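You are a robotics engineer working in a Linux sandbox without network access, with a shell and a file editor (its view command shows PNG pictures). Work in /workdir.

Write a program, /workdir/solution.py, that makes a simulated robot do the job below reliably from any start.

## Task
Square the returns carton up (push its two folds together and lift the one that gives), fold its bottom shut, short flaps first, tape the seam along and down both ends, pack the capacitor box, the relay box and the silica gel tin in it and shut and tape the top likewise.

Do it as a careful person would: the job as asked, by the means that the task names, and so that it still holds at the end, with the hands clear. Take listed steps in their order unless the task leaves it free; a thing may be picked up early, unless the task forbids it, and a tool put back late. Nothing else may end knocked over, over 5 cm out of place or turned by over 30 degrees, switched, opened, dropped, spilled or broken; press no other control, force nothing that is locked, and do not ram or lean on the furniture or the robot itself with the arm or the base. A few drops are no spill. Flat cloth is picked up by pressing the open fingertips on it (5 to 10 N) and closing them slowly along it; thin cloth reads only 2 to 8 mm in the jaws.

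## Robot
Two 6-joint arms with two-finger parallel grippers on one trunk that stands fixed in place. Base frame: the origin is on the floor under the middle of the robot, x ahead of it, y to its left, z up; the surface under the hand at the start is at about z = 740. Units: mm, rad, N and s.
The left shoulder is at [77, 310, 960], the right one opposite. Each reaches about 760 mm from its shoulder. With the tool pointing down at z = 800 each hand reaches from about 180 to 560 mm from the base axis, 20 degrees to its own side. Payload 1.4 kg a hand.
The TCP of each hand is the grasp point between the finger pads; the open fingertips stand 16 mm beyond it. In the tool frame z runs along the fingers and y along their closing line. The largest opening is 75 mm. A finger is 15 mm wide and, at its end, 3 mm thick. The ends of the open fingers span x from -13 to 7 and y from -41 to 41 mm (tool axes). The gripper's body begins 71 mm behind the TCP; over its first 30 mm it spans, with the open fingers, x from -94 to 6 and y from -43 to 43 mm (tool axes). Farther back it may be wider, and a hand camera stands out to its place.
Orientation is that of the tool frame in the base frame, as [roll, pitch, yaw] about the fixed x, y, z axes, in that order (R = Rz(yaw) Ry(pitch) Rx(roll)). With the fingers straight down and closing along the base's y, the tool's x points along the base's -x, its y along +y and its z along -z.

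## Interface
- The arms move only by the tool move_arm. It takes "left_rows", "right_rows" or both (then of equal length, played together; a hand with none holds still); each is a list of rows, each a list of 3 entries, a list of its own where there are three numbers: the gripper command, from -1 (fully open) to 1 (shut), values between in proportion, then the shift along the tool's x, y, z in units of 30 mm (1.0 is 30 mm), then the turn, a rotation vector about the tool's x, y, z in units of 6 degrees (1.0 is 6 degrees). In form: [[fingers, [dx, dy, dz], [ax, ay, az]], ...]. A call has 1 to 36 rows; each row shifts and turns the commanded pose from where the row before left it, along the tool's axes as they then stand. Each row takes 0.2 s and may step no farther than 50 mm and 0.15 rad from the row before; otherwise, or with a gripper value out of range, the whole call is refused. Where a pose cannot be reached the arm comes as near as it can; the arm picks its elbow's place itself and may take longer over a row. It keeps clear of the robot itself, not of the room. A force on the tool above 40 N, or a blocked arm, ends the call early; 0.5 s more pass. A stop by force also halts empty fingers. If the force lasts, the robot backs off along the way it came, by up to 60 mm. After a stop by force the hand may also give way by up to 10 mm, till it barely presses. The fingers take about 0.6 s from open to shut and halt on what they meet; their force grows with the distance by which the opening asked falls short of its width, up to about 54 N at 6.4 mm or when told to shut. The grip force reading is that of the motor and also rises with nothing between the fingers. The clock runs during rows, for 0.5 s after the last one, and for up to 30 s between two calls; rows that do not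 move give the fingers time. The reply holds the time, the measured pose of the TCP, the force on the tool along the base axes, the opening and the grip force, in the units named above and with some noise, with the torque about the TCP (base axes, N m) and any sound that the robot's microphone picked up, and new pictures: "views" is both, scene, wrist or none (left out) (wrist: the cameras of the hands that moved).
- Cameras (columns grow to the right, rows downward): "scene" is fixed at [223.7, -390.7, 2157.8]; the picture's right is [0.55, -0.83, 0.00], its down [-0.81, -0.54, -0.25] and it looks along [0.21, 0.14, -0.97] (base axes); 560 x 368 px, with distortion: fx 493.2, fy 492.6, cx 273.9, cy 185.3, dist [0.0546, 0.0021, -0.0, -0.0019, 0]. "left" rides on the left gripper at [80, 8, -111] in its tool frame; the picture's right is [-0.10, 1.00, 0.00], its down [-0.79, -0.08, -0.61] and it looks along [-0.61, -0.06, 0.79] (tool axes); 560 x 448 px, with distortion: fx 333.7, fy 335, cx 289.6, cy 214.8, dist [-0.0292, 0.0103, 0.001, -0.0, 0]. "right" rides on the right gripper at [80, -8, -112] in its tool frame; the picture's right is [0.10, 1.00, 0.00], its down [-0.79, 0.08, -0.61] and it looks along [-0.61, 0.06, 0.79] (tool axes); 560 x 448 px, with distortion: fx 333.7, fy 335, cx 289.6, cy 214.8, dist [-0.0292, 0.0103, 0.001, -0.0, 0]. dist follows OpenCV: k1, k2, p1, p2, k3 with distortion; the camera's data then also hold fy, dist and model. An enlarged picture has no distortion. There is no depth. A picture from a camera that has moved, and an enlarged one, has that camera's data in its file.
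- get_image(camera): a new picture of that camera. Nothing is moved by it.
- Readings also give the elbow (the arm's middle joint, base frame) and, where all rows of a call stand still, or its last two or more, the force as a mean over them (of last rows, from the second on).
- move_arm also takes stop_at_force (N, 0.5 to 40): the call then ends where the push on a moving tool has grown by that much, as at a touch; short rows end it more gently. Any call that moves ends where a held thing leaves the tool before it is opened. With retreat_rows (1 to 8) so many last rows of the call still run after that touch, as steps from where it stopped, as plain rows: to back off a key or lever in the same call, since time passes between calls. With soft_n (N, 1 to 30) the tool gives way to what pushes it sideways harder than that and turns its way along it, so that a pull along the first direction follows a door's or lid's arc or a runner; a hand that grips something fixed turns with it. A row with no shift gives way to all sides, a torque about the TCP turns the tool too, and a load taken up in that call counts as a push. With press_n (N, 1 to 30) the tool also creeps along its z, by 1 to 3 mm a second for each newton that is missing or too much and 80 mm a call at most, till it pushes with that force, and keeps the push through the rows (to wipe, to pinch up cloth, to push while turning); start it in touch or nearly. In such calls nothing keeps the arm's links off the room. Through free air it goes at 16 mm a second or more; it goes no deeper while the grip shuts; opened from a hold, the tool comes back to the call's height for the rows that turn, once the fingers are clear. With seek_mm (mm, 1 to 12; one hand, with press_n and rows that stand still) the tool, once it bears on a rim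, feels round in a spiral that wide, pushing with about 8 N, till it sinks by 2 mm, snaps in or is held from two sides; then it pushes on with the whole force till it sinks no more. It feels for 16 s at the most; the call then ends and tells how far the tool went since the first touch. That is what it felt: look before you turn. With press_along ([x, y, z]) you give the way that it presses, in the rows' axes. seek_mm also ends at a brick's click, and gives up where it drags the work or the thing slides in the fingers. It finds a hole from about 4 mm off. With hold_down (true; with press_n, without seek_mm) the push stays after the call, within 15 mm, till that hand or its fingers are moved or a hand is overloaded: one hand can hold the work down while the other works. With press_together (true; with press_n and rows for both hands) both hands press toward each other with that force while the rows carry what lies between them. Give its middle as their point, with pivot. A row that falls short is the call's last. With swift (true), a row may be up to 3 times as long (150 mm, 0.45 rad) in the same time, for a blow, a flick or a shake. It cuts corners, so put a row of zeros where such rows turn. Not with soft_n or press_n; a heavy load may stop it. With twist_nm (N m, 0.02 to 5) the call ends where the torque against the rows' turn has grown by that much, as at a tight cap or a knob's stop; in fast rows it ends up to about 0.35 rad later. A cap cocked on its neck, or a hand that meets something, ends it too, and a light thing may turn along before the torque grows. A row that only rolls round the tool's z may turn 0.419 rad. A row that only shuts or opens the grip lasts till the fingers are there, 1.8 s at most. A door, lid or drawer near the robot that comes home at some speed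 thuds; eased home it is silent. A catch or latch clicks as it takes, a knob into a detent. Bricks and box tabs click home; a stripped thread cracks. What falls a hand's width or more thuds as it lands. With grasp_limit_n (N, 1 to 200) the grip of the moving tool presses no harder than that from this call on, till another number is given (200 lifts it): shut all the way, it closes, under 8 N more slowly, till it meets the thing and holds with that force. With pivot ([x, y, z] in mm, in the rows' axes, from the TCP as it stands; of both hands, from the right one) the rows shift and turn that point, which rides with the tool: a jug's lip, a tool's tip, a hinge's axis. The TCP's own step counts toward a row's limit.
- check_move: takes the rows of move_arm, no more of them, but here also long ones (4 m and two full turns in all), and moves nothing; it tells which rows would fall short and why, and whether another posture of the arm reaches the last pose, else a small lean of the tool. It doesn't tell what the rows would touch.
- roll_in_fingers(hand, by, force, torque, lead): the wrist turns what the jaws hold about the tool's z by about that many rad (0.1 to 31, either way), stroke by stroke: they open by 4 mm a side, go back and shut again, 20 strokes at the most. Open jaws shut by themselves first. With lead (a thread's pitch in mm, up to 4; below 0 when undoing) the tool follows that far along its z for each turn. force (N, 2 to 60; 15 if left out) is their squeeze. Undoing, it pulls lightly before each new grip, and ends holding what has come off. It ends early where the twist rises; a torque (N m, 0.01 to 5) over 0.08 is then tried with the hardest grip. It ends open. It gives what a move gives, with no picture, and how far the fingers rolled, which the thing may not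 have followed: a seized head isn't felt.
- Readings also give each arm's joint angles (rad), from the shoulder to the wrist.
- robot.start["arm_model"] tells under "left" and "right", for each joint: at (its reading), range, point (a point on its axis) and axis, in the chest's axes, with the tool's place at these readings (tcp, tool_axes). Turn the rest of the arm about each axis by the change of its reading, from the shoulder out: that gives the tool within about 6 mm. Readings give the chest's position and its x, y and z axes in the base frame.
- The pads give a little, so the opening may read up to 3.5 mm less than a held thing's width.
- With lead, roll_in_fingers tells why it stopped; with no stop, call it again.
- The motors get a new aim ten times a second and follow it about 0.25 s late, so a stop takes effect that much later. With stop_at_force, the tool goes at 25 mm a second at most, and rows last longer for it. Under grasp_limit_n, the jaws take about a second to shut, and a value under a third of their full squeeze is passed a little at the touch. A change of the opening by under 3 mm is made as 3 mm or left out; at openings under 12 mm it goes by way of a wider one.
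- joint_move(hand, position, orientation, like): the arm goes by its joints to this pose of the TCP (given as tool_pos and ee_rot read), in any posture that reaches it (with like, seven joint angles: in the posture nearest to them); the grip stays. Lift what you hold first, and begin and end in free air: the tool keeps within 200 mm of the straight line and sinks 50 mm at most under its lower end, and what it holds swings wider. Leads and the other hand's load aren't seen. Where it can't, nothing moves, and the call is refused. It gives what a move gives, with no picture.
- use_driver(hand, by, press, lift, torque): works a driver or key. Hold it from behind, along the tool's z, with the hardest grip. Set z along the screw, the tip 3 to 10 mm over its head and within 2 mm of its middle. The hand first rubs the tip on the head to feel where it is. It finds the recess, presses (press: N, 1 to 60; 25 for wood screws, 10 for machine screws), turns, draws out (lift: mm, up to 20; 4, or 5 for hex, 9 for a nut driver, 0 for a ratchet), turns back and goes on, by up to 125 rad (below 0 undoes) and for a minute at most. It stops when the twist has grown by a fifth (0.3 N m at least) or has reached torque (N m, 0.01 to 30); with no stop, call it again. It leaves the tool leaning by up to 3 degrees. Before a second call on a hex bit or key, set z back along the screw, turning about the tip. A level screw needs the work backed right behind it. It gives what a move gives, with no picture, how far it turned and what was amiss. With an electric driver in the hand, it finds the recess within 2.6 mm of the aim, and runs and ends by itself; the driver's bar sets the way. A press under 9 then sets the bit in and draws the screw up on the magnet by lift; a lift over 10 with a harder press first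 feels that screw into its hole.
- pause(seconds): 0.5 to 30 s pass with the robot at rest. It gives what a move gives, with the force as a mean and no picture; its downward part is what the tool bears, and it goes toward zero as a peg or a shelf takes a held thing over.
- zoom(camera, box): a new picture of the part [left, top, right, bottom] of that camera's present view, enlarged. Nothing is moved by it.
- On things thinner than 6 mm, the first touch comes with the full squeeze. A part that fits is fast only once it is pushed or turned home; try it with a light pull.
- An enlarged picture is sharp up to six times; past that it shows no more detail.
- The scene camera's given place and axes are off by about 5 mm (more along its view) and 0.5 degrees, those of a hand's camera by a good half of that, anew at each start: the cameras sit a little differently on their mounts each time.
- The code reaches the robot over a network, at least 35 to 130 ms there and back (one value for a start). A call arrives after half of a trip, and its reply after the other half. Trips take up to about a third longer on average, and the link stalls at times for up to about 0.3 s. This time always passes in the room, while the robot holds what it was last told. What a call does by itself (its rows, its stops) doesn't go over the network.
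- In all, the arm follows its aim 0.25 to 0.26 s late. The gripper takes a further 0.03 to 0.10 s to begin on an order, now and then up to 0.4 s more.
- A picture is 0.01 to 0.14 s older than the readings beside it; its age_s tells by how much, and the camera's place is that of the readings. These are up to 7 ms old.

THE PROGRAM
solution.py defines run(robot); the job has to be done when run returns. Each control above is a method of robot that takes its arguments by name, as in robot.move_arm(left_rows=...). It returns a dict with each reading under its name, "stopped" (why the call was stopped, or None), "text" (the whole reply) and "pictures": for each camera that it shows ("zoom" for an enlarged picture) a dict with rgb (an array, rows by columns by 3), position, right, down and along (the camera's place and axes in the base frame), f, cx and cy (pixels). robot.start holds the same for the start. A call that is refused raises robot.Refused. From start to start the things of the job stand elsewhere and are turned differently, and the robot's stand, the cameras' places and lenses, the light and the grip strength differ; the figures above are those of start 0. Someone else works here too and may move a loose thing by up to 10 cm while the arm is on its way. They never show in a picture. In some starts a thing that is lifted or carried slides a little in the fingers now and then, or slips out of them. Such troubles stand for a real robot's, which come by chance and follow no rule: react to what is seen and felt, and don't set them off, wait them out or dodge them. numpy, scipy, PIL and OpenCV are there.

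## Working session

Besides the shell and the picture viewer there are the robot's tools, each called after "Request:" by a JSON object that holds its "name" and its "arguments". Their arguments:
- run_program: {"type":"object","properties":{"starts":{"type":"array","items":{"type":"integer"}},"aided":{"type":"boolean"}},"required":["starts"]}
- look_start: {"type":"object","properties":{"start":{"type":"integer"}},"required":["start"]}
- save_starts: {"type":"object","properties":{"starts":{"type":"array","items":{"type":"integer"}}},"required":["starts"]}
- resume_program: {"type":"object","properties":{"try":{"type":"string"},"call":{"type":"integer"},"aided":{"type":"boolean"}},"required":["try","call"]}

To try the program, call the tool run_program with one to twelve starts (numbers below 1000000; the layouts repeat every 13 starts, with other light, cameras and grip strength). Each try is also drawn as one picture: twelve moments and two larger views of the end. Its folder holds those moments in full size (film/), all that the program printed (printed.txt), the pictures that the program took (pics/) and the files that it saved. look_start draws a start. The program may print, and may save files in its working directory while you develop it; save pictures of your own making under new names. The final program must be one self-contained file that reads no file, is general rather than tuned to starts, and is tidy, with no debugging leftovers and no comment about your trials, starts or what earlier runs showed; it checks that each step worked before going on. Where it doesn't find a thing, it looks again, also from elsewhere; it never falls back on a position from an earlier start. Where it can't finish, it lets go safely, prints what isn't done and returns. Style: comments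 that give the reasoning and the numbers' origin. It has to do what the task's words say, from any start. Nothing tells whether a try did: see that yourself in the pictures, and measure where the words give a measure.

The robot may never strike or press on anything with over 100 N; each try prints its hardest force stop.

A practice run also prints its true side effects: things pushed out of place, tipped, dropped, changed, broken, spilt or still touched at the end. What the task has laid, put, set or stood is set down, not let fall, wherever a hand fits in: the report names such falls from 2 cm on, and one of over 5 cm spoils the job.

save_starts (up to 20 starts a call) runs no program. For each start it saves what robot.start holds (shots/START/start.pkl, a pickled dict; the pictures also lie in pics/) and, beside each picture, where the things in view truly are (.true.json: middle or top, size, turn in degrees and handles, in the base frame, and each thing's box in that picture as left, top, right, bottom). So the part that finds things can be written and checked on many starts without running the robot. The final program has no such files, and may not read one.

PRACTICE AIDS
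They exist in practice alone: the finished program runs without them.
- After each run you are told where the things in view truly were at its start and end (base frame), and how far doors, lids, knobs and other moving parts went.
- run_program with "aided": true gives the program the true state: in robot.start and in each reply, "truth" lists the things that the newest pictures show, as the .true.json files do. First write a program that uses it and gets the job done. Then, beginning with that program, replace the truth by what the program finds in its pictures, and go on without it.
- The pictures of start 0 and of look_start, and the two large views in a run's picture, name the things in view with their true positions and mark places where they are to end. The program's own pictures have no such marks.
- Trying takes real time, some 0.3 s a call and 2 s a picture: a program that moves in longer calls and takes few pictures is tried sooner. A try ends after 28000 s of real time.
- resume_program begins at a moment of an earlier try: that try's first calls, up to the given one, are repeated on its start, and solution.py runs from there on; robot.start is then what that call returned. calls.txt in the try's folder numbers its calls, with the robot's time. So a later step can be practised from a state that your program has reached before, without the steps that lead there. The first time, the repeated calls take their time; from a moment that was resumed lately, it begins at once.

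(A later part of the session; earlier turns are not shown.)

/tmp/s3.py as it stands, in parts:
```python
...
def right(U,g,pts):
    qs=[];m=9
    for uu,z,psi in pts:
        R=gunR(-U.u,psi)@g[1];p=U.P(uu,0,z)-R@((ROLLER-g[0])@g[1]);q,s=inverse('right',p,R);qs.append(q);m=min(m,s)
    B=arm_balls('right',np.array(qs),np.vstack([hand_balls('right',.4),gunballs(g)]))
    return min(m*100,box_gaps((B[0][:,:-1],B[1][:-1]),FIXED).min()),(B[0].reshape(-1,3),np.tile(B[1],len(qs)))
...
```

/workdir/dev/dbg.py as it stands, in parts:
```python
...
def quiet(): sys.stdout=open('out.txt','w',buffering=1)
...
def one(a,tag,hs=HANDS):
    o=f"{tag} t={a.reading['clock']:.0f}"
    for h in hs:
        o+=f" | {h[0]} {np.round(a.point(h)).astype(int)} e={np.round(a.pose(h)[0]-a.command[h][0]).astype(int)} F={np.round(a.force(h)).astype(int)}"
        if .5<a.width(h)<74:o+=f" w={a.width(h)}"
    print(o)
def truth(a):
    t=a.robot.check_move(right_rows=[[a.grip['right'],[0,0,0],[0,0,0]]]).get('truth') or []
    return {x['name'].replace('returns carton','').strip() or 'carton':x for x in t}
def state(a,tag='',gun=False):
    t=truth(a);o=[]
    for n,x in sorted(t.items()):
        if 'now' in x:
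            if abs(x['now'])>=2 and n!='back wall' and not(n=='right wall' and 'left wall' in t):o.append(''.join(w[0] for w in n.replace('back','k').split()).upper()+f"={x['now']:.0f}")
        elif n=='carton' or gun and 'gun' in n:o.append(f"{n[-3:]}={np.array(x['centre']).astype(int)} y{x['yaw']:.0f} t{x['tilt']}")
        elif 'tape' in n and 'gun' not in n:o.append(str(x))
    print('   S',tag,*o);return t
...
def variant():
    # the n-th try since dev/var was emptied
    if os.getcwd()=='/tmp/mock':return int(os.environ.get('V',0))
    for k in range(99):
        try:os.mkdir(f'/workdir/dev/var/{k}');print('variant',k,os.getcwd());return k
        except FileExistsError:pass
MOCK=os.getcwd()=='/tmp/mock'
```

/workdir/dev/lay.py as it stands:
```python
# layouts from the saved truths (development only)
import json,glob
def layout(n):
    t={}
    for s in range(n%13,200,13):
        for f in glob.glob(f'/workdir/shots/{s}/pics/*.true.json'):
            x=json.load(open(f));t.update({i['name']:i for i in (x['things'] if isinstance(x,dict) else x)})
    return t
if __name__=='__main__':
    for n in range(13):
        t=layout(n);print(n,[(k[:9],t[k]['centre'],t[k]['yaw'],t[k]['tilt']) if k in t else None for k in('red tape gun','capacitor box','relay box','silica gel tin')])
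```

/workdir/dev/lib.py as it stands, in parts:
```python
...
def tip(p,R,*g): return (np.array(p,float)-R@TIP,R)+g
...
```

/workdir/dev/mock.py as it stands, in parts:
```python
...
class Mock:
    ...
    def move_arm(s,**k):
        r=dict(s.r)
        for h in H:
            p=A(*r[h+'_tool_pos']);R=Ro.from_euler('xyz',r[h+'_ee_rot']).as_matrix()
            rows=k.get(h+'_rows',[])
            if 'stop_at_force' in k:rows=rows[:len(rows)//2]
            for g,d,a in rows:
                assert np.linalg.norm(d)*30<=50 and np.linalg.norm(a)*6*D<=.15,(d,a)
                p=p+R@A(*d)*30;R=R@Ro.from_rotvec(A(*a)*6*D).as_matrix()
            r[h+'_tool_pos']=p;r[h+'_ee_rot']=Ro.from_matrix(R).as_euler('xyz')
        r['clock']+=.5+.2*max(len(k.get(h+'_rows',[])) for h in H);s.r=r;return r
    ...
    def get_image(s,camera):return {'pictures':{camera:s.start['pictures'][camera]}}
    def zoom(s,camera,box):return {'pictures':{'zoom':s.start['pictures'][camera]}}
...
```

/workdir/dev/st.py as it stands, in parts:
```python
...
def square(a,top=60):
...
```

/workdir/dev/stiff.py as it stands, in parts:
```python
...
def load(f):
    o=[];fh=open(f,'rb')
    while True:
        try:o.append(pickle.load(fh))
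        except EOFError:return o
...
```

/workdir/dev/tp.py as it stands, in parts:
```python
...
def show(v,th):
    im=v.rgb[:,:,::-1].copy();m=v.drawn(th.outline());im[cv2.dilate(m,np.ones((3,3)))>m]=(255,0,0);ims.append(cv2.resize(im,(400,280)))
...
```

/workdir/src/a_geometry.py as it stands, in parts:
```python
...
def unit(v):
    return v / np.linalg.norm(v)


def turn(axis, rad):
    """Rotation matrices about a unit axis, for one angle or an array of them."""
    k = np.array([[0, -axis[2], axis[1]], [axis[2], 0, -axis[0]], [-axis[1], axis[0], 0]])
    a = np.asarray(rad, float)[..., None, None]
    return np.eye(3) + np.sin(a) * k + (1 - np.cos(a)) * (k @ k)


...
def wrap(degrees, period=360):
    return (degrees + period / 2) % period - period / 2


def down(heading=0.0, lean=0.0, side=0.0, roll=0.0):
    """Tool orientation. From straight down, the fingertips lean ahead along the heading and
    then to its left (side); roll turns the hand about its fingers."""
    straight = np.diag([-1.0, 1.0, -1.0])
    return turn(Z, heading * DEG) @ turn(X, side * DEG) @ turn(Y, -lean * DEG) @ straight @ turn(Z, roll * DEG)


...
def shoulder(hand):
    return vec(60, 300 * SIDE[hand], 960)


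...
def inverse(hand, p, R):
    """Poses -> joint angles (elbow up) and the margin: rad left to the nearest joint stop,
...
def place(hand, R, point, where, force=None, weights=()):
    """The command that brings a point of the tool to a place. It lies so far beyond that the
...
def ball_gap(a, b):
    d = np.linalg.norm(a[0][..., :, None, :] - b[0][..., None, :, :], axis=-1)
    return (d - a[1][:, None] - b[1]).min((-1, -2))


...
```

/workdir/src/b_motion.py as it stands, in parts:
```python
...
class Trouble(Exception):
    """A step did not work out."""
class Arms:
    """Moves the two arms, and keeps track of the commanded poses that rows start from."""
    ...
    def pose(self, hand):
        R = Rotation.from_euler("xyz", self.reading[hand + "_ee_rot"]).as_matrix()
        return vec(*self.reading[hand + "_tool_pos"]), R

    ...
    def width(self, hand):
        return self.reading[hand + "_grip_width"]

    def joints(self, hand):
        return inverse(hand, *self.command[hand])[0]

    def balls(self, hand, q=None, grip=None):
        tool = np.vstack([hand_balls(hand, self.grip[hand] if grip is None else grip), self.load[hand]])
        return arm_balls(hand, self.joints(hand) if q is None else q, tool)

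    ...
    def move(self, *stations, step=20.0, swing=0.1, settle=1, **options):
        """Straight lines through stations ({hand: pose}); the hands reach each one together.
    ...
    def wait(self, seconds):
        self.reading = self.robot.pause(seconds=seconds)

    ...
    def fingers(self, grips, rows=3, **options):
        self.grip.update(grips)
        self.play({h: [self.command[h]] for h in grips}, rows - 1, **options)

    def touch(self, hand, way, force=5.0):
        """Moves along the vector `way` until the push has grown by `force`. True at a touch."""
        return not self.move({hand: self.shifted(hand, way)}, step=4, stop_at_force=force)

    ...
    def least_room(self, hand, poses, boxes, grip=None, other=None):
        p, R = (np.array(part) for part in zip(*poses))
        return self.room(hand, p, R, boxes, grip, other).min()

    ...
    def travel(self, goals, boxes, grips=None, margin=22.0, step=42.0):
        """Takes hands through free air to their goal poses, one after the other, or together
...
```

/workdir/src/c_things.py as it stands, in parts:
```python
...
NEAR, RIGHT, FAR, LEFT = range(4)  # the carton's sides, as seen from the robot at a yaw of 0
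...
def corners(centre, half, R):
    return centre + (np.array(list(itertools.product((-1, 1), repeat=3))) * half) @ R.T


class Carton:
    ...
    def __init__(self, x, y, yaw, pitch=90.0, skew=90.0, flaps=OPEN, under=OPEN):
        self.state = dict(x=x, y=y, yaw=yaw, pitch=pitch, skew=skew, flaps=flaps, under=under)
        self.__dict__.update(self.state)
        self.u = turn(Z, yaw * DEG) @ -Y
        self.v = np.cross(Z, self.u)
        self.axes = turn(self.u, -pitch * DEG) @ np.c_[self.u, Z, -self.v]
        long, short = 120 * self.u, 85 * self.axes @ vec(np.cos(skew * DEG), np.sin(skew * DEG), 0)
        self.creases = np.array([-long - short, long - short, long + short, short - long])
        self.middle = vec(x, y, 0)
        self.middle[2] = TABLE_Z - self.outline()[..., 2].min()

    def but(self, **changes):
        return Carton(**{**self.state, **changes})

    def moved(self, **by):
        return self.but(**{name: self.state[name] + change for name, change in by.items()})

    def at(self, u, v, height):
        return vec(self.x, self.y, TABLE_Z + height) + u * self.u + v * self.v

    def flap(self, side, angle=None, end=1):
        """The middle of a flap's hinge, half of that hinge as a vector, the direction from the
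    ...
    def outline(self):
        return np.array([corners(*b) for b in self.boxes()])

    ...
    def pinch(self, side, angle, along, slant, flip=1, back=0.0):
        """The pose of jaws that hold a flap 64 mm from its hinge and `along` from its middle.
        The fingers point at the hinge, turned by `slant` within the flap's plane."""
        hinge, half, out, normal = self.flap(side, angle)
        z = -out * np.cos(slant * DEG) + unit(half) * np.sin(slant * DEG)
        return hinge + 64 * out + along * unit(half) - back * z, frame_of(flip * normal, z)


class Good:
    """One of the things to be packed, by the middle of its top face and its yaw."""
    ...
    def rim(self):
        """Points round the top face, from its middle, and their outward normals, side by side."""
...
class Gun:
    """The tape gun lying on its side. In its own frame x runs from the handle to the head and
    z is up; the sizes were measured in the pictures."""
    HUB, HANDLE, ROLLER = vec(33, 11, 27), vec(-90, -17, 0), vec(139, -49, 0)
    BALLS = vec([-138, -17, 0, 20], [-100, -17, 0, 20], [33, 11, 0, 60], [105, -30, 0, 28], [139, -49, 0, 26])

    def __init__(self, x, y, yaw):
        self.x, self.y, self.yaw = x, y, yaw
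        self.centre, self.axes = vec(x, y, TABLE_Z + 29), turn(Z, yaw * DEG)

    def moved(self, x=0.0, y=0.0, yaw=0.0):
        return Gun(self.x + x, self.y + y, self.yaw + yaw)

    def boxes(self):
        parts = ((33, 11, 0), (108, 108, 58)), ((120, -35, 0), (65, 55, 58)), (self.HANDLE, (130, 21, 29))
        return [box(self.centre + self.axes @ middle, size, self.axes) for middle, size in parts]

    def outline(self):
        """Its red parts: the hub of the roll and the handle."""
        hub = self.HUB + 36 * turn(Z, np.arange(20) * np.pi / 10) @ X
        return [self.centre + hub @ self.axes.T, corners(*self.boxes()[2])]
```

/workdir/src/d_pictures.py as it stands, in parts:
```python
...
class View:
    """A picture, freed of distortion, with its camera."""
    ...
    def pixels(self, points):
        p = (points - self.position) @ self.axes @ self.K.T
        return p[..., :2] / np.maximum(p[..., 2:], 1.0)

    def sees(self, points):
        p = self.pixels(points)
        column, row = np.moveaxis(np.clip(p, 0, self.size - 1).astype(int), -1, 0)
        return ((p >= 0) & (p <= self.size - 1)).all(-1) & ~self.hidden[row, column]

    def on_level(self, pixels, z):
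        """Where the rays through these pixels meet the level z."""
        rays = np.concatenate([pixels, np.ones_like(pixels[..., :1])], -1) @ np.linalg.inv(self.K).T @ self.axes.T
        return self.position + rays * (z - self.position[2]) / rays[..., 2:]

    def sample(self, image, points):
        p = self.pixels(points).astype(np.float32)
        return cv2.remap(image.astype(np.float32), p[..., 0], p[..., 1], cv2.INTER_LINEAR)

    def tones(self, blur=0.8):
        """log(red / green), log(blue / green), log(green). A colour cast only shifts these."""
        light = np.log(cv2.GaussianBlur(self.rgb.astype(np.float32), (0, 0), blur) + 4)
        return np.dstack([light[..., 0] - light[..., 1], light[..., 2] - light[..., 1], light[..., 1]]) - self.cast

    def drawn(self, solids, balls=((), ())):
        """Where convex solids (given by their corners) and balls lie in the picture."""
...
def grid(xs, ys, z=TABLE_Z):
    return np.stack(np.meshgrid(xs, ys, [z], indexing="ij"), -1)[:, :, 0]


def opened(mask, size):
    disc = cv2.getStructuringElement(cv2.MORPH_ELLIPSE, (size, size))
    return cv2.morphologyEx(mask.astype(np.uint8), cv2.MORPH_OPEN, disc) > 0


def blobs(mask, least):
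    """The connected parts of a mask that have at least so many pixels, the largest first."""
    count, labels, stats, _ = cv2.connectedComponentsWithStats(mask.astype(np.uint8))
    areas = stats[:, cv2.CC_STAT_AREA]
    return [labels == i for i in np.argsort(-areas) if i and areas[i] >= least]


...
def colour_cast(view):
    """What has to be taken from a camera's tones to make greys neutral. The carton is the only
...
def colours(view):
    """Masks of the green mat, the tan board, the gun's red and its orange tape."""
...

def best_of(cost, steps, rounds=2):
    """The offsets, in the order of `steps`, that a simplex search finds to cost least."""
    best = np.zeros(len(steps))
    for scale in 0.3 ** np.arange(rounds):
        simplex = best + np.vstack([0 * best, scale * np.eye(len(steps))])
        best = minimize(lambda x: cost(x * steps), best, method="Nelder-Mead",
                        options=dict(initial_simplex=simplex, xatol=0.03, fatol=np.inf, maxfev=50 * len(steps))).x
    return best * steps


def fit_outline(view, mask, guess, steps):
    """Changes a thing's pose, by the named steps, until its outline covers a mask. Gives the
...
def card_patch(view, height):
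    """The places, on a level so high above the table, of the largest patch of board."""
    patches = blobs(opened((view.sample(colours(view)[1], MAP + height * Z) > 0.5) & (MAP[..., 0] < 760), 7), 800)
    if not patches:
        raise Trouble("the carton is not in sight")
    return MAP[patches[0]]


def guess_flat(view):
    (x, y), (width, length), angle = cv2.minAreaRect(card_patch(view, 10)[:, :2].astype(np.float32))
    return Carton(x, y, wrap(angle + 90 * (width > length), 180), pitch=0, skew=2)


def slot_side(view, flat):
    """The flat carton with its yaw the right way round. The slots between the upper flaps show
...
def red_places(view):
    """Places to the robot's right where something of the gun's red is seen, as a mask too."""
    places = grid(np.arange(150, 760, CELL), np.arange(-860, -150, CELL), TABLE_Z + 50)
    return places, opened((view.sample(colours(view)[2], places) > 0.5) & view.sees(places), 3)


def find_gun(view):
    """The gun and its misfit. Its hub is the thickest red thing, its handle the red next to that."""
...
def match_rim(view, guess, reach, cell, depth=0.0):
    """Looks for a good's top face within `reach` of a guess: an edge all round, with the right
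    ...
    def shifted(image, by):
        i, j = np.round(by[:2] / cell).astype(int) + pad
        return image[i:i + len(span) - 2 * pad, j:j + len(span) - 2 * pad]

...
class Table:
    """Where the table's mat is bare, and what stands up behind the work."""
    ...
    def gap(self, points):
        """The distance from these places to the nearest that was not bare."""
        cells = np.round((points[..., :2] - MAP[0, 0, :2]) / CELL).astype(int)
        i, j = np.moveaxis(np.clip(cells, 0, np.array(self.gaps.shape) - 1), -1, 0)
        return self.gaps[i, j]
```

```bash
cd /workdir; cat > src/e_eyes.py <<'E'


class Eyes:
    """Takes pictures and finds the things in them."""

    def __init__(self, arms):
        self.arms = arms
        self.scene = View(arms.robot.start["pictures"]["scene"])
        self.cast = vec(0, 0, 0)
        self.shift = vec(0, 0, 0)  # from where the scene camera sees things to where the hands find them

    def view(self, points=None):
        """The scene camera's picture: all of it, or enlarged round some points."""
        robot = self.arms.robot
        if points is None:
            picture = robot.get_image(camera="scene")["pictures"]["scene"]
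        else:
            p = self.scene.pixels(points.reshape(-1, 3) - self.shift)
            low = np.clip(p.min(0), 0, self.scene.size - 50)
            high = np.clip(p.max(0), low + 50, self.scene.size)
            picture = robot.zoom(camera="scene", box=[int(n) for n in (*low, *high)])["pictures"]["zoom"]
        view = View(picture, self.cast)
        view.position += self.shift
        for hand in HANDS:
            view.hidden |= view.drawn([], self.arms.balls(hand, inverse(hand, *self.arms.pose(hand))[0])) > 0
        return view

    def around(self, centre, radius):
        return self.view(corners(centre, vec(radius, radius, 10), np.eye(3)))

    def from_hand(self, hand):
        view = View(self.arms.robot.get_image(camera=hand)["pictures"][hand])
        view.hidden = view.rgb.max(-1) < 75  # its own black fingers
        return view

    def sight(self, balls, points):
        """For each point, by how much the scene camera's line of sight to it clears the balls."""
        rays = points - self.scene.position
        rays /= np.linalg.norm(rays, axis=-1, keepdims=True)
        centres = balls[0] - self.scene.position
        aside = np.sqrt(np.maximum((centres ** 2).sum(-1)[..., None] - (centres @ rays.T) ** 2, 0))
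        return (aside - balls[1][:, None]).min(-2)

    def make_way(self, points, boxes, hands=HANDS):
        """Parks those hands that hide any of the points, as near by as will do."""
        arms, goals, points = self.arms, {}, points.reshape(-1, 3)
        for hand in hands:
            if (self.sight(arms.balls(hand), points) < 25).any():
                parks = [(shoulder(hand) + turn(Z, bearing * DEG) @ vec(out, 0, up), down(bearing, lean))
                         for bearing in SIDE[hand] * vec(-15, 0, 20, 40, 60, 75)
                         for out, up, lean in ((260, 40, 0), (330, 90, 25))]
                p, R = (np.array(part) for part in zip(*parks))
                q = inverse(hand, p, R)[0]
                hides = (self.sight(arms.balls(hand, q), points) < 25).mean(-1)
                cramped = arms.room(hand, p, R, boxes) < 10
                goal = parks[np.argmin(1000 * cramped + 30 * hides + np.abs(q - arms.joints(hand)).max(-1))]
                if np.linalg.norm(goal[0] - arms.command[hand][0]) > 1:
                    goals[hand] = goal
        if goals:
            arms.travel(goals, boxes)

    def line_up(self, flat, boxes):
        """The scene camera's given place is off, which shifts things on the table by up to 2 cm.
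        Each hand shows it the fingertips against the flat carton, and the difference is kept."""
        arms, errors = self.arms, []
        for hand in HANDS:
            ray = flat.at(0, 0, 10) + 50 * SIDE[hand] * Y - self.scene.position
            spot = self.scene.position + ray * (1 + 35 / ray[2])
            R = np.array([down(heading, lean, side) for heading in range(-90, 91, 30)
                          for lean in (0, 25) for side in (-50, 50)])
            p = spot - R @ FINGERTIP
            centres, radii = arms.balls(hand, inverse(hand, p, R)[0], 1)
            body = slice(2 * len(FINGER_BALLS), None)
            seen = self.sight((centres[:, body], radii[body]), spot[None])[:, 0]
            best = np.argmax(np.minimum(3 * arms.room(hand, p, R, boxes, 1), seen))
            self.make_way(corners(spot, vec(70, 70, 0), np.eye(3)), boxes, [OTHER[hand]])
            arms.travel({hand: (p[best], R[best])}, boxes, {hand: 1})
            view = self.around(spot, 100)
            places = arms.point(hand) + grid(np.arange(-40.0, 40), np.arange(-40.0, 40), 0)
            light = view.sample(view.tones()[..., 2], places)
            # An opening of 7 mm keeps the fingers and drops the carton's slots.
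            dark = blobs(opened(light < np.percentile(light, 80) - 0.6, 7), 100)
            if dark:
                way = unit(arms.point(hand) - view.on_level(view.pixels(arms.pose(hand)[0]), places[0, 0, 2]))
                along = places[dark[0]] @ way
                end = places[dark[0]][along > along.max() - 6].mean(0) + way
                errors.append(arms.point(hand) - end)
        errors = [error for error in errors if np.linalg.norm(error) < 33]
        if errors:
            self.shift = self.shift + np.mean(errors, 0)
        return errors

    def carton(self, guesses, **steps):
        """The carton that fits the picture best, from guesses at its state, and its misfit.
        Where it is not near the first guess, it is looked for all over the table."""
        steps = dict(x=6, y=6, yaw=3, **steps)
        view = self.view(guesses[0].outline() + 45 * corners(0, 1, np.eye(3)) * vec(1, 1, 0))
        best = fit_outline(view, board_mask(view), guesses[0], steps)
        if best[1] > 0.1:
            view = self.view()
            x, y, _ = card_patch(view, guesses[0].middle[2] - TABLE_Z).mean(0)
            fits = [fit_outline(view, board_mask(view), guess.but(x=x, y=y).moved(yaw=yaw), steps)
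                    for guess in guesses for yaw in (0, -40, 40)]
            guess = min(fits, key=lambda fit: fit[1])[0]
            view = self.view(guess.outline() + 30 * corners(0, 1, np.eye(3)) * vec(1, 1, 0))
            best = min(best, fit_outline(view, board_mask(view), guess, steps), key=lambda fit: fit[1])
        return best

    def flat(self):
        guess = guess_flat(self.view())
        view = self.view(guess.outline() + 30 * corners(0, 1, np.eye(3)) * vec(1, 1, 0))
        flat, misfit = fit_outline(view, board_mask(view), guess, dict(x=5, y=5, yaw=2))
        return slot_side(view, flat), misfit

    def gun(self, view):
        """The gun, looked at closely where the picture shows red; None if it isn't there whole."""
        places, red = red_places(view)
        for part in blobs(red, 60)[:3]:
            near = self.around(places[part].mean(0), 190)
            gun, misfit = find_gun(near)
            if misfit < 0.3 and near.sees(np.vstack(gun.outline())).mean() > 0.8:
                return gun
        return None

    def good(self, view, name, others):
        """A good on the table. The best match in the whole picture is checked in an enlarged one;
        if it fails there, the next best is tried. None if none holds."""
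        hidden, size = view.hidden.copy(), Good.SIZES[name]
        view.hidden |= view.drawn([corners(*b) for b in others]) > 0
        guess, found = Good(name, vec(490, 70, TABLE_Z + 6 + size[2]), 0), (None, 0.45)
        for _ in range(3):
            rough = match_rim(view, guess, 330, 2.5)[0]
            found = max(found, match_rim(self.around(rough.top, 85), rough, 20, 1.0), key=lambda match: match[1])
            if found[1] > 0.6:
                break
            view.hidden |= view.drawn([corners(*rough.boxes()[0])]) > 0
        view.hidden = hidden
        return found[0]
E
python3 - <<'E'
s=open('/workdir/src/d_pictures.py').read()
s=s.replace('''def best_of(''','''def board_mask(view):
    """The carton's board, with any tape on it."""
    _, card, _, orange = colours(view)
    return card | orange


def best_of(''')
open('/workdir/src/d_pictures.py','w').write(s)
E
cat > src/f_job.py <<'E'


# ----------------------------------------------------------------------------- the job
# Both hands reach all round a carton that stands here, with room for the gun to the right.
WORK_SPOT = vec(450, -160, TABLE_Z)


def stack(poses):
    return (np.array(part) for part in zip(*poses))


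class Bench:
    """What is known about the things on the table, and the ways to look at and shift the carton."""

    def __init__(self, robot):
        self.arms = Arms(robot)
        self.eyes = Eyes(self.arms)
        self.carton = self.table = self.gun = None
        self.goods = {}

    def others(self):
        """All that stands on the table besides the carton, as boxes."""
        things = [thing for thing in (self.gun, *self.goods.values()) if thing]
        return self.table.tall + [b for thing in things for b in thing.boxes()]

    def boxes(self):
        return self.others() + self.carton.boxes()

    def survey(self):
        arms, eyes = self.arms, self.eyes
        unknown = [box((500, 0, TABLE_Z), (600, 1600, 160)), box((850, -100, 880), (400, 800, 280))]
        eyes.make_way(grid(np.arange(260, 720, 50), np.arange(-720, 350, 50)), unknown)
        eyes.cast = colour_cast(eyes.view())
        view = eyes.view()
        self.carton, misfit = eyes.flat()
        if misfit > 0.15:
            raise Trouble("there is no flat carton in sight")
        self.table = Table(view, self.carton)
        eyes.line_up(self.carton, self.table.tall + unknown[:1] * 0 + self.carton.boxes())
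        view.position += eyes.shift
        self.carton = self.carton.moved(x=eyes.shift[0], y=eyes.shift[1])
        self.table = Table(view, self.carton)
        eyes.make_way(grid(np.arange(260, 720, 50), np.arange(-720, 350, 50)), unknown)
        view = eyes.view()
        self.gun = eyes.gun(view)
        for name in ("relay box", "capacitor box", "silica gel tin"):
            self.goods[name] = eyes.good(view, name, self.boxes())

    def look(self, *other_states, **steps):
        """Finds the carton again, with the hands out of the way."""
        self.eyes.make_way(self.carton.outline(), self.boxes())
        self.carton, misfit = self.eyes.carton([self.carton, *other_states], **steps)
        if misfit > 0.3:
            raise Trouble("the carton is not in the shape that it should have")

    def still_there(self):
        """Whether the carton is where it was, as far as the arms let it be seen."""
        view = self.eyes.view(self.carton.outline() + 45 * corners(0, 1, np.eye(3)) * vec(1, 1, 0))
        seen, misfit = fit_outline(view, board_mask(view), self.carton, dict(x=6, y=6))
        return np.linalg.norm(seen.middle - self.carton.middle) < 12 and misfit < 0.25

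    def free_spot(self, carton, wish, margin):
        """The place near a wished one where this carton stays clear of what else is on the table."""
        feet = carton.outline().reshape(-1, 3) - carton.at(0, 0, 0)
        feet = np.vstack([feet, (feet + np.roll(feet, 4, 0)) / 2])
        places = wish + grid(np.arange(-30, 41, 5), np.arange(-90, 91, 5), 0).reshape(-1, 3)
        gaps = np.minimum(self.table.gap(places[:, None] + feet).min(-1), margin)
        x, y, _ = places[np.argmax(gaps - 0.15 * np.linalg.norm((places - wish) * vec(2, 1, 0), axis=-1))]
        return carton.but(x=x, y=y)

    def plan_shove(self, goal):
        """Two opposite places on the carton's sides, and hands' orientations, that bring it as far
        toward the goal as the arms can go. Gives {hand: (place, push, orientation)} in the
        carton's frame, and the carton's way."""
        arms, now = self.arms, self.carton
        flat = now.pitch == 0
        half, height = (vec(208, 139), 3) if flat else (vec(124, 89), now.middle[2] - TABLE_Z + 15)
        turns, others, plans = wrap(goal.yaw - now.yaw), self.others(), []
        for share in (1, 0.7, 0.45, 0.25):
            way = [now.moved(x=t * (goal.x - now.x), y=t * (goal.y - now.y), yaw=t * turns)
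                   for t in np.linspace(0, share, 9)]
            for axis, along in itertools.product((0, 1), (0, -0.55, 0.55)):
                best = {}
                for hand, sign in itertools.product(HANDS, (-1, 1)):
                    push = sign * np.eye(3)[axis]
                    where = -push * half[axis] + along * half[1 - axis] * np.eye(3)[1 - axis] + height * Z
                    # The fingers slant in toward the side, so that only their tips touch it.
                    R = np.array([turn(np.cross(push, Z), slant * DEG) @ turn(push, lean * DEG) @ down(heading)
                                  for slant in (22, 38, 55) for lean in (-25, 0, 25) for heading in range(0, 360, 45)])
                    room = np.min([arms.room(hand, c.at(*where) + 6 * Z - c.frame @ R @ FINGERTIP, c.frame @ R,
                                             others + c.boxes(), 1) for c in way[::4]], 0)
                    room = np.minimum(room, 12) - 3 * np.abs(R[:, :, 0] @ push)
                    best[hand, sign] = room.max(), (where, push, R[room.argmax()])
                for sign in (-1, 1):
                    (a, left), (b, right) = best["left", sign], best["right", -sign]
                    poses = [[tip(h, c.frame @ g[2], c.at(*g[0])) for c in way[::4]] for h, g in zip(HANDS, (left, right))]
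                    apart = ball_gap(*(arms.balls(h, inverse(h, *stack(p))[0], 1) for h, p in zip(HANDS, poses))).min()
                    plans.append((min(a, b, apart - 20) - 3 * abs(along), dict(left=left, right=right), way))
            room, grips, way = max(plans, key=lambda plan: plan[0])
            if room > 2:
                return grips, way
        raise Trouble("the hands cannot get at the carton to shift it")

    def shove(self, goal, near=15, turned=5):
        """Slides the carton to a place and yaw between two fingertips, in as many goes as it takes."""
        arms = self.arms
        for _ in range(9):
            now = self.carton
            if np.hypot(goal.x - now.x, goal.y - now.y) < near and abs(wrap(goal.yaw - now.yaw)) < turned:
                return
            grips, way = self.plan_shove(goal)
            flat, lift = now.pitch == 0, {hand: 0 * Z for hand in HANDS}

            def poses(c, out=0.0, up=0.0, force=0.0):
                return {h: tip(h, c.frame @ R, c.at(*(where - out * push)) + lift[h] + up * Z,
                               force * (c.frame @ push - 0.4 * flat * Z)) for h, (where, push, R) in grips.items()}

            arms.travel(poses(now, 22, 30 * flat), self.boxes(), dict(left=1, right=1))
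            if self.still_there():
                for hand in HANDS if flat else ():
                    arms.touch(hand, -50 * Z)
                    lift[hand] = (arms.point(hand)[2] - TABLE_Z - 3) * Z
                arms.move(poses(now, 4), poses(now, force=7), step=6)
                arms.move(*[poses(c, force=7) for c in way[1:]], step=10, swing=0.05, settle=3)
                arms.move(poses(way[-1], 8), poses(way[-1], 22, 30 * flat), step=8)
                self.carton = way[-1]
            self.look()
        raise Trouble("the carton could not be brought to where the hands can work on it")


class Job(Bench):
    """The steps of the job."""

    def square_up(self):
        for hardest in (31, 35, 38):
            self.shove(self.free_spot(self.carton.but(yaw=0), WORK_SPOT, 35), 25, 7)
            flat = self.carton
            self.lift_fold(hardest)
            self.look(flat, skew=8)
            if self.carton.skew > 35:
                return
            self.carton = self.eyes.flat()[0]
        raise Trouble("the carton's fold did not give")

    def lift_fold(self, hardest):
        """The left fingertip holds the left fold down. The right one pushes the other fold toward
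        it and lifts; that fold then swings up on the 170 mm of its short wall."""
        arms, flat, u = self.arms, self.carton, self.carton.u
        pad = vec(-3, 5, 6)
        folds = {"left": flat.at(-208, 0, 1), "right": flat.at(205, 0, 0)}

        def poses(force, inward=0.0, up=10.0, angle=0.0):
            push = unit((inward - 410) * u - up * Z)
            R = down(flat.yaw, np.interp(angle, (10, 90), (10, 32)), np.interp(angle, (10, 60), (-12, -15)))
            return {"left": tip("left", down(flat.yaw, 5, -33), folds["left"], 0.78 * force * u - (4 + 0.24 * force) * Z),
                    "right": place("right", R, pad, folds["right"] - inward * u + up * Z, force * push)}

        def arc(angle):
            # The toggle's push falls off quickly as the wall rises.
            force = np.interp(angle, (8, 12, 20, 30, 45, 75), (hardest, 15, 9, 7, 5, 3))
            return poses(force, 170 - 167 * np.cos(angle * DEG), 3 + 169 * np.sin(angle * DEG), angle)

        arms.travel({h: (p - 20 * SIDE[h] * u + 30 * Z, R) for h, (p, R) in poses(0).items()}, self.boxes(),
                    dict(left=1, right=1))
        if not self.still_there():
            return
        for hand in HANDS:
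            arms.touch(hand, -50 * Z)
            folds[hand] = folds[hand] + (arms.point(hand)[2] - TABLE_Z) * Z
        arms.move(poses(0), poses(7), poses(13), step=5, settle=2)
        for hand, point in (("left", FINGERTIP), ("right", pad)):
            folds[hand] = folds[hand] + u * ((arms.point(hand, point) - folds[hand]) @ u)
        ramp = zip(np.linspace(13, hardest, 5), (16, 22, 26, 30, 34))
        arms.move(*[poses(force, 0, up) for force, up in ramp], step=3, settle=2)
        arms.move(*[arc(angle) for angle in (*np.arange(9, 21, 1.5), *range(22, 41, 3))], step=12)
        # The folds of a carton that has not opened are still 410 mm apart; at 40 degrees they are 387.
        if np.linalg.norm(arms.point("right", pad) - arms.point("left")) > np.linalg.norm(folds["right"] - folds["left"]) - 11:
            arms.move(*[arc(angle) for angle in range(35, 4, -5)], step=10)
            out = 25 * u + 40 * Z
        else:
            # A crease keeps some 60 % of a bend that is held, so the walls are taken beyond square.
            arms.move(*[arc(angle) for angle in range(43, 113, 3)], step=12)
            arms.wait(10)
            arms.move(*[arc(angle) for angle in range(109, 69, -4)], step=10)
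            out = 70 * u + 10 * Z
            self.carton = flat.moved(x=-43 * u[0], y=-43 * u[1]).but(skew=60)
        arms.move({"left": arms.shifted("left", -35 * u + 25 * Z), "right": arms.shifted("right", out)}, step=10)

    def take_flap(self, hand, side, along, slant, flip, boxes=None):
        """Pinches a flap of the working end. False if the carton is not where it was."""
        arms, angle = self.arms, self.carton.flaps[side]
        arms.travel({hand: self.carton.pinch(side, angle, along, slant, flip, back=55)}, self.boxes(), {hand: -0.4})
        if not self.still_there():
            return False
        arms.move({hand: self.carton.pinch(side, angle, along, slant, flip)}, step=12)
        arms.fingers({hand: 1}, 4, grasp_limit_n=30)
        if 1 < arms.width(hand) < 8:
            return True
        self.leave_flap(hand)
        return False

    def leave_flap(self, hand):
        self.arms.fingers({hand: 0.2})
        self.arms.move({hand: self.arms.shifted(hand, -58 * self.arms.command[hand][1][:, 2])}, step=15)

    def stand_up(self):
        """Lifts the near end by its upper flap. The far lower edge slides in until the carton's
        weight is over it; from there on the carton turns about that edge."""
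        arms = self.arms
        for _ in range(4):
            lying = self.carton
            if lying.pitch > 45:
                return
            upright = self.free_spot(lying.but(pitch=90, yaw=0, skew=max(lying.skew, 70)), WORK_SPOT, 50)
            edge = lying.but(pitch=45).outline()[..., 2].argmin()
            start, end = (c.outline().reshape(-1, 3)[edge] for c in (lying, upright))
            way = []
            for pitch in (0, 12, 24, 36, 48, 58, 68, 78, 87):
                t = min(pitch / 58, 1)
                c = lying.but(pitch=pitch, yaw=lying.yaw * (1 - t), skew=lying.skew + t * (upright.skew - lying.skew))
                x, y, _ = start + t * (end - start) - c.outline().reshape(-1, 3)[edge]
                # The flap bends a little on the way, which spares the wrist a third of the turn.
                way.append(c.moved(x=x, y=y).but(flaps=(0, 0, np.interp(pitch, (0, 12, 75, 87), (-15, -5, 7, 19)), 0)))

            def room(grip):
                return min(arms.least_room("right", [c.pinch(FAR, None, *grip)], self.others() + c.boxes(FAR), 1)
                           for c in way) - abs(grip[0]) / 10

            grip = max(itertools.product((0, 30, 60), (-15, 0, 15), [1]), key=room)
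            arms.grip["right"] = -0.4
            if self.take_flap("right", FAR, *grip):
                arms.move(*[{"right": c.pinch(FAR, None, *grip)} for c in way[1:]], step=15)
                self.leave_flap("right")
                self.carton = upright
            self.look(lying, upright, skew=8)
        raise Trouble("the carton would not stand up")
E
python3 - <<'E'
s=open('/workdir/src/c_things.py').read()
s=s.replace('''        self.axes = turn(self.u, -pitch''','''        self.frame = np.c_[self.u, self.v, Z]
        self.axes = turn(self.u, -pitch''')
open('/workdir/src/c_things.py','w').write(s)
E
cat > dev/har.py <<'E'
# development harness for the real program: logging, pictures, truth comparison, checkpoints
from dbg import *
import dbg,time,traceback
from lay import layout
class Counter:
    def __init__(s,robot,n=0):s.robot,s.n,s.start=robot,n,robot.start;s.Refused=getattr(robot,'Refused',RuntimeError)
    def __getattr__(s,k):
        f=getattr(s.robot,k)
        def g(**a):s.n+=1;return f(**a)
        return g
J=[None];NP=[0];VERB=[1]
def pic(view,name,things=(),marks=()):
    im=view.rgb[:,:,::-1].copy()
    if view.hidden.any():
        m=view.hidden.astype(np.uint8);im[cv2.dilate(m,np.ones((3,3)))>m]=(255,255,0)
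    for th in things:
        m=view.drawn(th.outline() if hasattr(th,'outline') else [th.top+th.rim()[0]]);im[cv2.dilate(m,np.ones((3,3)))>m]=(255,0,0)
    for p in marks:cv2.circle(im,np.int32(view.pixels(p)).tolist(),3,(0,0,255),-1)
    NP[0]+=1;f=f'v{NP[0]:03d}_{name}';cv2.imwrite(f+'.jpg',im);pickle.dump(view,open(f+'.pkl','wb'));return f
def desc(c):
    if isinstance(c,Carton):return f'C({c.x:.0f},{c.y:.0f},y{c.yaw:.0f},p{c.pitch:.0f},s{c.skew:.0f})'
    if isinstance(c,Gun):return f'G({c.x:.0f},{c.y:.0f},y{c.yaw:.0f})'
    if isinstance(c,Good):return f'{c.name[:3]}({np.round(c.top).astype(int)},y{c.yaw:.0f})'
    return str(c)
def tstate(tag=''):
    a=J[0].arms
    if MOCK:return
    t=truth(a);o=[]
    for n,x in sorted(t.items()):
        if 'now' in x:
            if abs(x['now'])>=4 and n!='back wall' and not(n=='right wall' and 'left wall' in t):o.append(''.join(w[0] for w in n.replace('back','k').split()).upper()+f"={x['now']:.0f}")
        elif n=='carton':
            o.append(f"{np.array(x['centre']).astype(int)} y{x['yaw']+90:.0f} t{x['tilt']}")
            th=t['left wall']['now'] if 'left wall' in t else t['right wall']['now'] if 'right wall' in t else 180-t['back wall']['now'] if 'back wall' in t else 90
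            u=turn(Z,x['yaw']*DEG)@X;v=np.cross(Z,u);c=vec(*x['centre'])
            if x['tilt']<20:o.append(f"mid={np.round(c+85*np.cos(th*DEG)*u)[:2]}")
            else:
                e=85*np.cos(th*DEG)*u+87*np.sin(th*DEG)*v;e2=85*np.cos(th*DEG)*u-87*np.sin(th*DEG)*v;m=J[0].carton.middle
                o.append(f"mid={np.round(min(c+e,c+e2,key=lambda p:np.linalg.norm((p-m)[:2])))[:2]}")
        elif 'tape' in n and 'gun' not in n:o.append(str(x))
    if t:print('   T',tag,*o)
    return t
_fit=fit_outline;LAST=[None]
def fit2(view,mask,guess,steps):
    r=_fit(view,mask,guess,steps)
    if LAST[0] is not view:print('   fit',pic(view,'fit',[r[0]]),desc(r[0]),f'{r[1]:.3f}')
    LAST[0]=view;return r
dbg.fit_outline=fit2
_rim=match_rim
def rim2(view,guess,reach,*a,**k):
    r=_rim(view,guess,reach,*a,**k)
    if reach<200:print('   rim',pic(view,'rim',[r[0]]),desc(r[0]),f'{r[1]:.2f}')
    return r
dbg.match_rim=rim2
def traced(cls,name,after=None):
    f=getattr(cls,name)
    def g(s,*a,**k):
        r=f(s,*a,**k)
        if after:after(s,r,a)
        return r
    setattr(cls,name,g)
traced(Bench,'look',lambda s,r,a:(print(f'  look t={s.arms.reading["clock"]:.0f}',desc(s.carton)),tstate()))
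traced(Bench,'plan_shove',lambda s,r,a:print('  shove',desc(a[0]),'->',desc(r[1][-1]),[(g[0].round(),g[2][:,2].round(1)) for g in r[0].values()]))
traced(Eyes,'line_up',lambda s,r,a:print('  lineup',r))
def _mv(s,r,a):
    if VERB[0]:one(s,f'  {sys._getframe(2).f_code.co_name}:{sys._getframe(2).f_lineno}'+('' if r in(True,None) else ' STOP'),list(a[0]) if isinstance(a[0],dict) else HANDS)
    if VERB[0]>1:tstate()
for n in('move','fingers'):traced(Arms,n,_mv)
def go(robot,steps,verb=1,first=None):
    """steps: (name, function of the job); resumes at the checkpoint named in dev/resume.txt"""
    quiet();VERB[0]=verb;r=Counter(robot)
    if robot.start['clock']>1 or MOCK and os.environ.get('CK'):
        f=os.environ.get('CK') or open('/workdir/dev/resume.txt').read().strip()
        job,r.n,name,NP[0]=pickle.load(open(f,'rb'));job.arms.robot=r;print('resumed',f,robot.start['clock'],job.arms.reading['clock'])
        if MOCK:robot.r=dict(job.arms.reading)
        steps=steps[[n for n,_ in steps].index(first or name):]
    else:job=Job(r)
    J[0]=job
    for i,(name,f) in enumerate(steps):
        if i:
            job.arms.robot=None;rd=job.arms.reading;job.arms.reading={k:v for k,v in rd.items() if k not in('pictures','truth')}
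            pickle.dump((job,r.n,name,NP[0]),open(f'ck_{name}.pkl','wb'));job.arms.robot=r
        print(f'== {name} call={r.n} t={job.arms.reading["clock"]:.0f}')
        try:f(job)
        except Exception as e:
            print('FAILED',name,repr(e));traceback.print_exc(file=sys.stdout,limit=-3);tstate('end');return
    print('DONE t=%.0f'%job.arms.reading['clock']);tstate('end')
E
cat > dev/ck.py <<'E'
# ck.py RUN START STEP: prepares a resume and prints the call number
import sys,glob,pickle
sys.path.insert(0,'/workdir/dev')
from dbg import *
f=f'/workdir/runs/{int(sys.argv[1]):03d}_start{sys.argv[2]}/ck_{sys.argv[3]}.pkl';x=pickle.load(open(f,'rb'))
open('/workdir/dev/resume.txt','w').write(f);print('call',x[1],'clock',x[0].arms.reading['clock'],[l for l in open(f.split('ck_')[0]+'calls.txt') if l.startswith(f'{x[1]} ')])
E
cat > solution.py <<'E'
import sys; sys.path.insert(0,'/workdir/dev')
from har import *
def rep(j):print('  found',desc(j.carton),desc(j.gun),*[desc(g) for g in j.goods.values()]);tstate()
def run(robot):
    go(robot,[('survey',Job.survey),('rep',rep),('square',Job.square_up),('stand',Job.stand_up)])
E
export OMP_NUM_THREADS=1 OPENBLAS_NUM_THREADS=1; time python3 dev/mock.py 22; cat /tmp/mock/out.txt | cut -c1-200 | head -50
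```

```text
WARN reach left 0.01 [-28.6  70.7  24.8  63.5 -25.8   4.9]   after   shove:124 t=110 | 
WARN reach left 0.0 [-28.6  73.6  13.8  71.6 -25.9   5. ]   after   shove:124 t=136 | 
WARN reach left 0.01 [-27.   65.4  22.2  71.  -22.9   4.4]   after   shove:125 t=139 | 
WARN reach left 0.02 [-31.2  63.6  26.8  67.4 -24.9  47.2]   after   shove:124 t=163 | 
WARN reach left 0.0 [-31.5  72.1  13.9  73.4 -29.9   1.3]   after   shove:123 t=185 | 
WARN reach left -0.0 [-30.7  72.   13.8  73.2 -27.6   2.4]   after   shove:124 t=191 | 
WARN reach left 0.01 [-26.7  60.2  23.4  75.  -22.5   4.3]   after   shove:125 t=193 | 
WARN reach left 0.0 [-31.5  69.7  13.9  75.9 -29.9   1.6]   after   shove:123 t=213 | 
WARN reach left -0.0 [-30.7  69.6  13.8  75.6 -27.6   2.6]   after   shove:124 t=219 | 
WARN reach left 0.01 [-26.7  58.2  23.4  76.9 -22.5   4.3]   after   shove:125 t=221 | 
WARN reach right 0.02 [-26.5  38.8  63.8  87.1  25.3 -21.8]   after   touch:88 t=233 | r
WARN reach left 0.0 [-33.   66.9  13.9  75.9 -27.6  -4.7]   after   shove:123 t=242 | 
WARN reach left -0.0 [-30.7  67.3  13.8  78.  -27.7   2.9]   after   shove:124 t=248 | 
WARN reach left 0.01 [-26.5  54.9  25.   78.6 -22.    4.4]   after   shove:125 t=250 | 
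mock end     raise Trouble("the carton 
== survey call=0 t=0
   fit v001_fit C(533,-294,y85,p0,s2) 0.083
  lineup []
   fit v002_fit G(501,-657,y15) 0.182
   rim v003_rim rel([460  77 782],y85) 0.62
   rim v004_rim cap([597  15 788],y148) 0.71
   rim v005_rim sil([341  64 793],y3) 0.85
== rep call=16 t=18
  found C(533,-294,y85,p0,s2) G(501,-657,y15) rel([460  77 782],y85) cap([597  15 788],y148) sil([341  64 793],y3)
== square call=16 t=18
  shove C(450,-160,y0,p0,s2) -> C(496,-234,y47,p0,s2) [(array([-114.,  139.,    3.]), array([ 0.4, -0.3, -0.8])), (array([-114., -139.,    3.]), array([ 0. ,  0.4, -0.9]))]
   fit v006_fit C(533,-293,y85,p0,s2) 0.085
  touch:88 t=25 | l [ 433 -124  746] e=[ 0  0 23] F=[0 0 1]
  touch:88 t=28 | r [ 405 -445  746] e=[ 0  0 23] F=[0 1 1]
  shove:123 t=30 | l [ 420 -163  774] e=[ 0  0 23] F=[0 0 1] | r [ 411 -403  773] e=[ 0  0 23] F=[0 1 1]
  shove:124 t=36 | l [487 -68 771] e=[ 0  0 23] F=[0 0 1] | r [ 327 -247  776] e=[ 0  0 23] F=[0 1 1]
  shove:125 t=39 | l [523 -38 799] e=[ 0  0 23] F=[0 0 1] | r [ 302 -273  799] e=[ 0  0 23] F=[0 1 1]
   fit v007_fit C(527,-294,y85,p0,s2) 0.064
  look t=42 C(527,-294,y85,p0,s2)
  shove C(450,-160,y0,p0,s2) -> C(492,-233,y47,p0,s2) [(array([-114.,  139.,    3.]), array([ 0.4, -0.3, -0.8])), (array([-114., -139.,    3.]), array([ 0. ,  0.4, -0.9]))]
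   fit v008_fit C(535,-292,y85,p0,s2) 0.088
  touch:88 t=48 | l [ 427 -123  769] e=[ 0  0 46] F=[0 0 1]
  touch:88 t=51 | r [ 399 -444  769] e=[ 0  0 46] F=[0 1 1]
  shove:123 t=54 | l [ 414 -162  820] e=[ 0  0 46] F=[0 0 1] | r [ 404 -402  820] e=[ 0  0 46] F=[0 1 1]
  shove:124 t=60 | l [484 -68 818] e=[ 0  0 46] F=[0 0 1] | r [ 323 -246  822] e=[ 0  0 46] F=[0 1 1]
  shove:125 t=63 | l [520 -38 845] e=[ 0  0 46] F=[0 0 1] | r [ 299 -272  845] e=[ 0  0 46] F=[0 1 1]
   fit v009_fit C(533,-294,y85,p0,s2) 0.080
  look t=65 C(533,-294,y85,p0,s2)
  shove C(450,-160,y0,p0,s2) -> C(496,-234,y47,p0,s2) [(array([-114.,  139.,    3.]), array([ 0.4, -0.3, -0.8])), (array([-114., -139.,    3.]), array([ 0. ,  0.4, -0.9]))]
   fit v010_fit C(533,-293,y85,p0,s2) 0.088
  touch:88 t=72 | l [ 433 -124  792] e=[ 0  0 69] F=[0 0 1]
  touch:88 t=75 | r [ 405 -445  792] e=[ 0  0 69] F=[0 1 1]
  shove:123 t=79 | l [ 420 -163  866] e=[ 0  0 69] F=[0 0 1] | r [ 411 -403  866] e=[ 0  0 69] F=[0 1 1]
  shove:124 t=85 | l [488 -69 864] e=[ 0  0 69] F=[0 0 1] | r [ 326 -247  868] e=[ 0  0 69] F=[0 1 1]
  shove:125 t=87 | l [523 -38 891] e=[ 0  0 69] F=[0 0 1] | r [ 302 -273  891] e=[ 0  0 69] F=[0 1 1]
   fit v011_fit C(530,-294,y85,p0,s2) 0.081
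  look t=90 C(530,-294,y85,p0,s2)
  shove C(450,-160,y0,p0,s2) -> C(494,-234,y47,p0,s2) [(array([-114.,  139.,    3.]), array([ 0.4, -0.3, -0.8])), (array([-114., -139.,    3.]), array([ 0. ,  0.4, -0.9]))]
   fit v012_fit C(534,-293,y85,p0,s2) 0.089
  touch:88 t=96 | l [ 430 -124  815] e=[ 0  0 92] F=[0 0 1]
  touch:88 t=100 | r [ 402 -445  815] e=[ 0  0 92] F=[0 1 1]
  shove:123 t=104 | l [ 417 -163  912] e=[ 0  0 92] F=[0 0 1] | r [ 408 -403  912] e=[ 0  0 92] F=[0 1 1]
  shove:124 t=110 | l [486 -69 910] e=[ 0  0 92] F=[0 0 1] | r [ 324 -247  914] e=[ 0  0 92] F=[0 1 1]
WARN reach left 0.01 [-28.6  70.7  24.8  63.5 -25.8   4.9]
  shove:125 t=113 | l [521 -38 938] e=[ 0  0 92] F=[0 0 1] | r [ 300 -273  938] e=[ 0  0 92] F=[0 1 1]
   fit v013_fit C(530,-294,y85,p0,s2) 0.081
  look t=115 C(530,-294,y85,p0,s2)
  shove C(450,-160,y0,p0,s2) -> C(494,-234,y47,p0,s2) [(array([-114.,  139.,    3.]), array([ 0.4, -0.3, -0.8])), (array([-114., -139.,    3.]), array([ 0. ,  0.4, -0.9]))]
   fit v014_fit C(534,-293,y85,p0,s2) 0.089
  touch:88 t=121 | l [ 431 -124  838] e=[  0   0 115] F=[0 0 1]
real	1m34.160s
user	1m31.547s
sys	0m2.497s
```

```bash
cd /workdir; python3 - <<'E'
s=open('src/f_job.py').read()
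a=s.index("        self.table = Table(view, self.carton)\n");b=s.index("    def look(self")
s=s[:a]+'''        self.table = Table(view, self.carton)
        self.gun = eyes.gun(view)
        for name in ("relay box", "capacitor box", "silica gel tin"):
            self.goods[name] = eyes.good(view, name, self.boxes())
        eyes.line_up(self.carton, self.boxes())
        x, y, _ = eyes.shift
        view.position += eyes.shift
        self.carton, self.gun = self.carton.moved(x=x, y=y), self.gun and self.gun.moved(x=x, y=y)
        self.goods = {name: good and good.moved(x=x, y=y) for name, good in self.goods.items()}
        self.table = Table(view, self.carton)

'''+s[b:]
open('src/f_job.py','w').write(s)
s=open('src/c_things.py').read()
s=s.replace('''    def boxes(self):
        return [box(self.top''','''    def moved(self, x=0.0, y=0.0, yaw=0.0):
        return Good(self.name, self.top + vec(x, y, 0), self.yaw + yaw)

    def boxes(self):
        return [box(self.top''')
open('src/c_things.py','w').write(s)
s=open('dev/mock.py').read()
s=s.replace("r=dict(s.r)\n        for h in H:","r=dict(s.r);r['stopped']='force' if 'stop_at_force' in k else None\n        for h in H:")
s=s.replace("            r[h+'_tool_pos']=p;","            if rows:r[h+'_grip_width']=max(37.5*(1-g),float(os.environ.get('W',3)))\n            r[h+'_tool_pos']=p;")
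open('dev/mock.py','w').write(s)
s=open('dev/har.py').read()
s=s.replace("traced(Bench,'look'","""if MOCK:
    Eyes.carton=lambda s,g,**k:(g[0],0.);Bench.still_there=lambda s:True
traced(Bench,'look'""")
s=s.replace("traced(Eyes,'line_up',lambda s,r,a:print('  lineup',r))","""traced(Eyes,'line_up',lambda s,r,a:print('  lineup',r))
_ar=Eyes.around
def around(s,c,r):
    v=_ar(s,c,r)
    if sys._getframe(1).f_code.co_name=='line_up':pic(v,'tip',marks=[s.arms.point(h) for h in HANDS])
    return v
Eyes.around=around""")
open('dev/har.py','w').write(s)
E
cat > dev/show.sh <<'E'
#!/bin/bash
# show.sh RUN 'egrep pattern' [width]
for d in /workdir/runs/$(printf %03d $1)_start*; do echo "#### $(basename $d)"; grep -aE "$2" $d/out.txt | cut -c1-${3:-170}; done
E
chmod +x dev/show.sh; time python3 dev/mock.py 22 | tail -8; grep -E 'shove C|==|FAIL|DONE' /tmp/mock/out.txt | cut -c1-200 | head
```

```text
mock end     raise Trouble("the hands c
== survey call=0 t=0
== rep call=14 t=14
== square call=14 t=14
  shove C(450,-160,y0,p0,s2) -> C(496,-234,y47,p0,s2) [(array([-114.,  139.,    3.]), array([ 0.4, -0.3, -0.8])), (array([-114., -139.,    3.]), array([ 0. ,  0.4, -0.9]))]
  shove C(450,-160,y0,p0,s2) -> C(484,-215,y35,p0,s2) [(array([-114.,  139.,    3.]), array([ 0.4, -0.3, -0.8])), (array([-114., -139.,    3.]), array([ 0. ,  0.4, -0.9]))]
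FAILED square Trouble('the hands cannot get at the carton to shift it')
real	0m30.163s
user	0m29.772s
sys	0m0.579s
```

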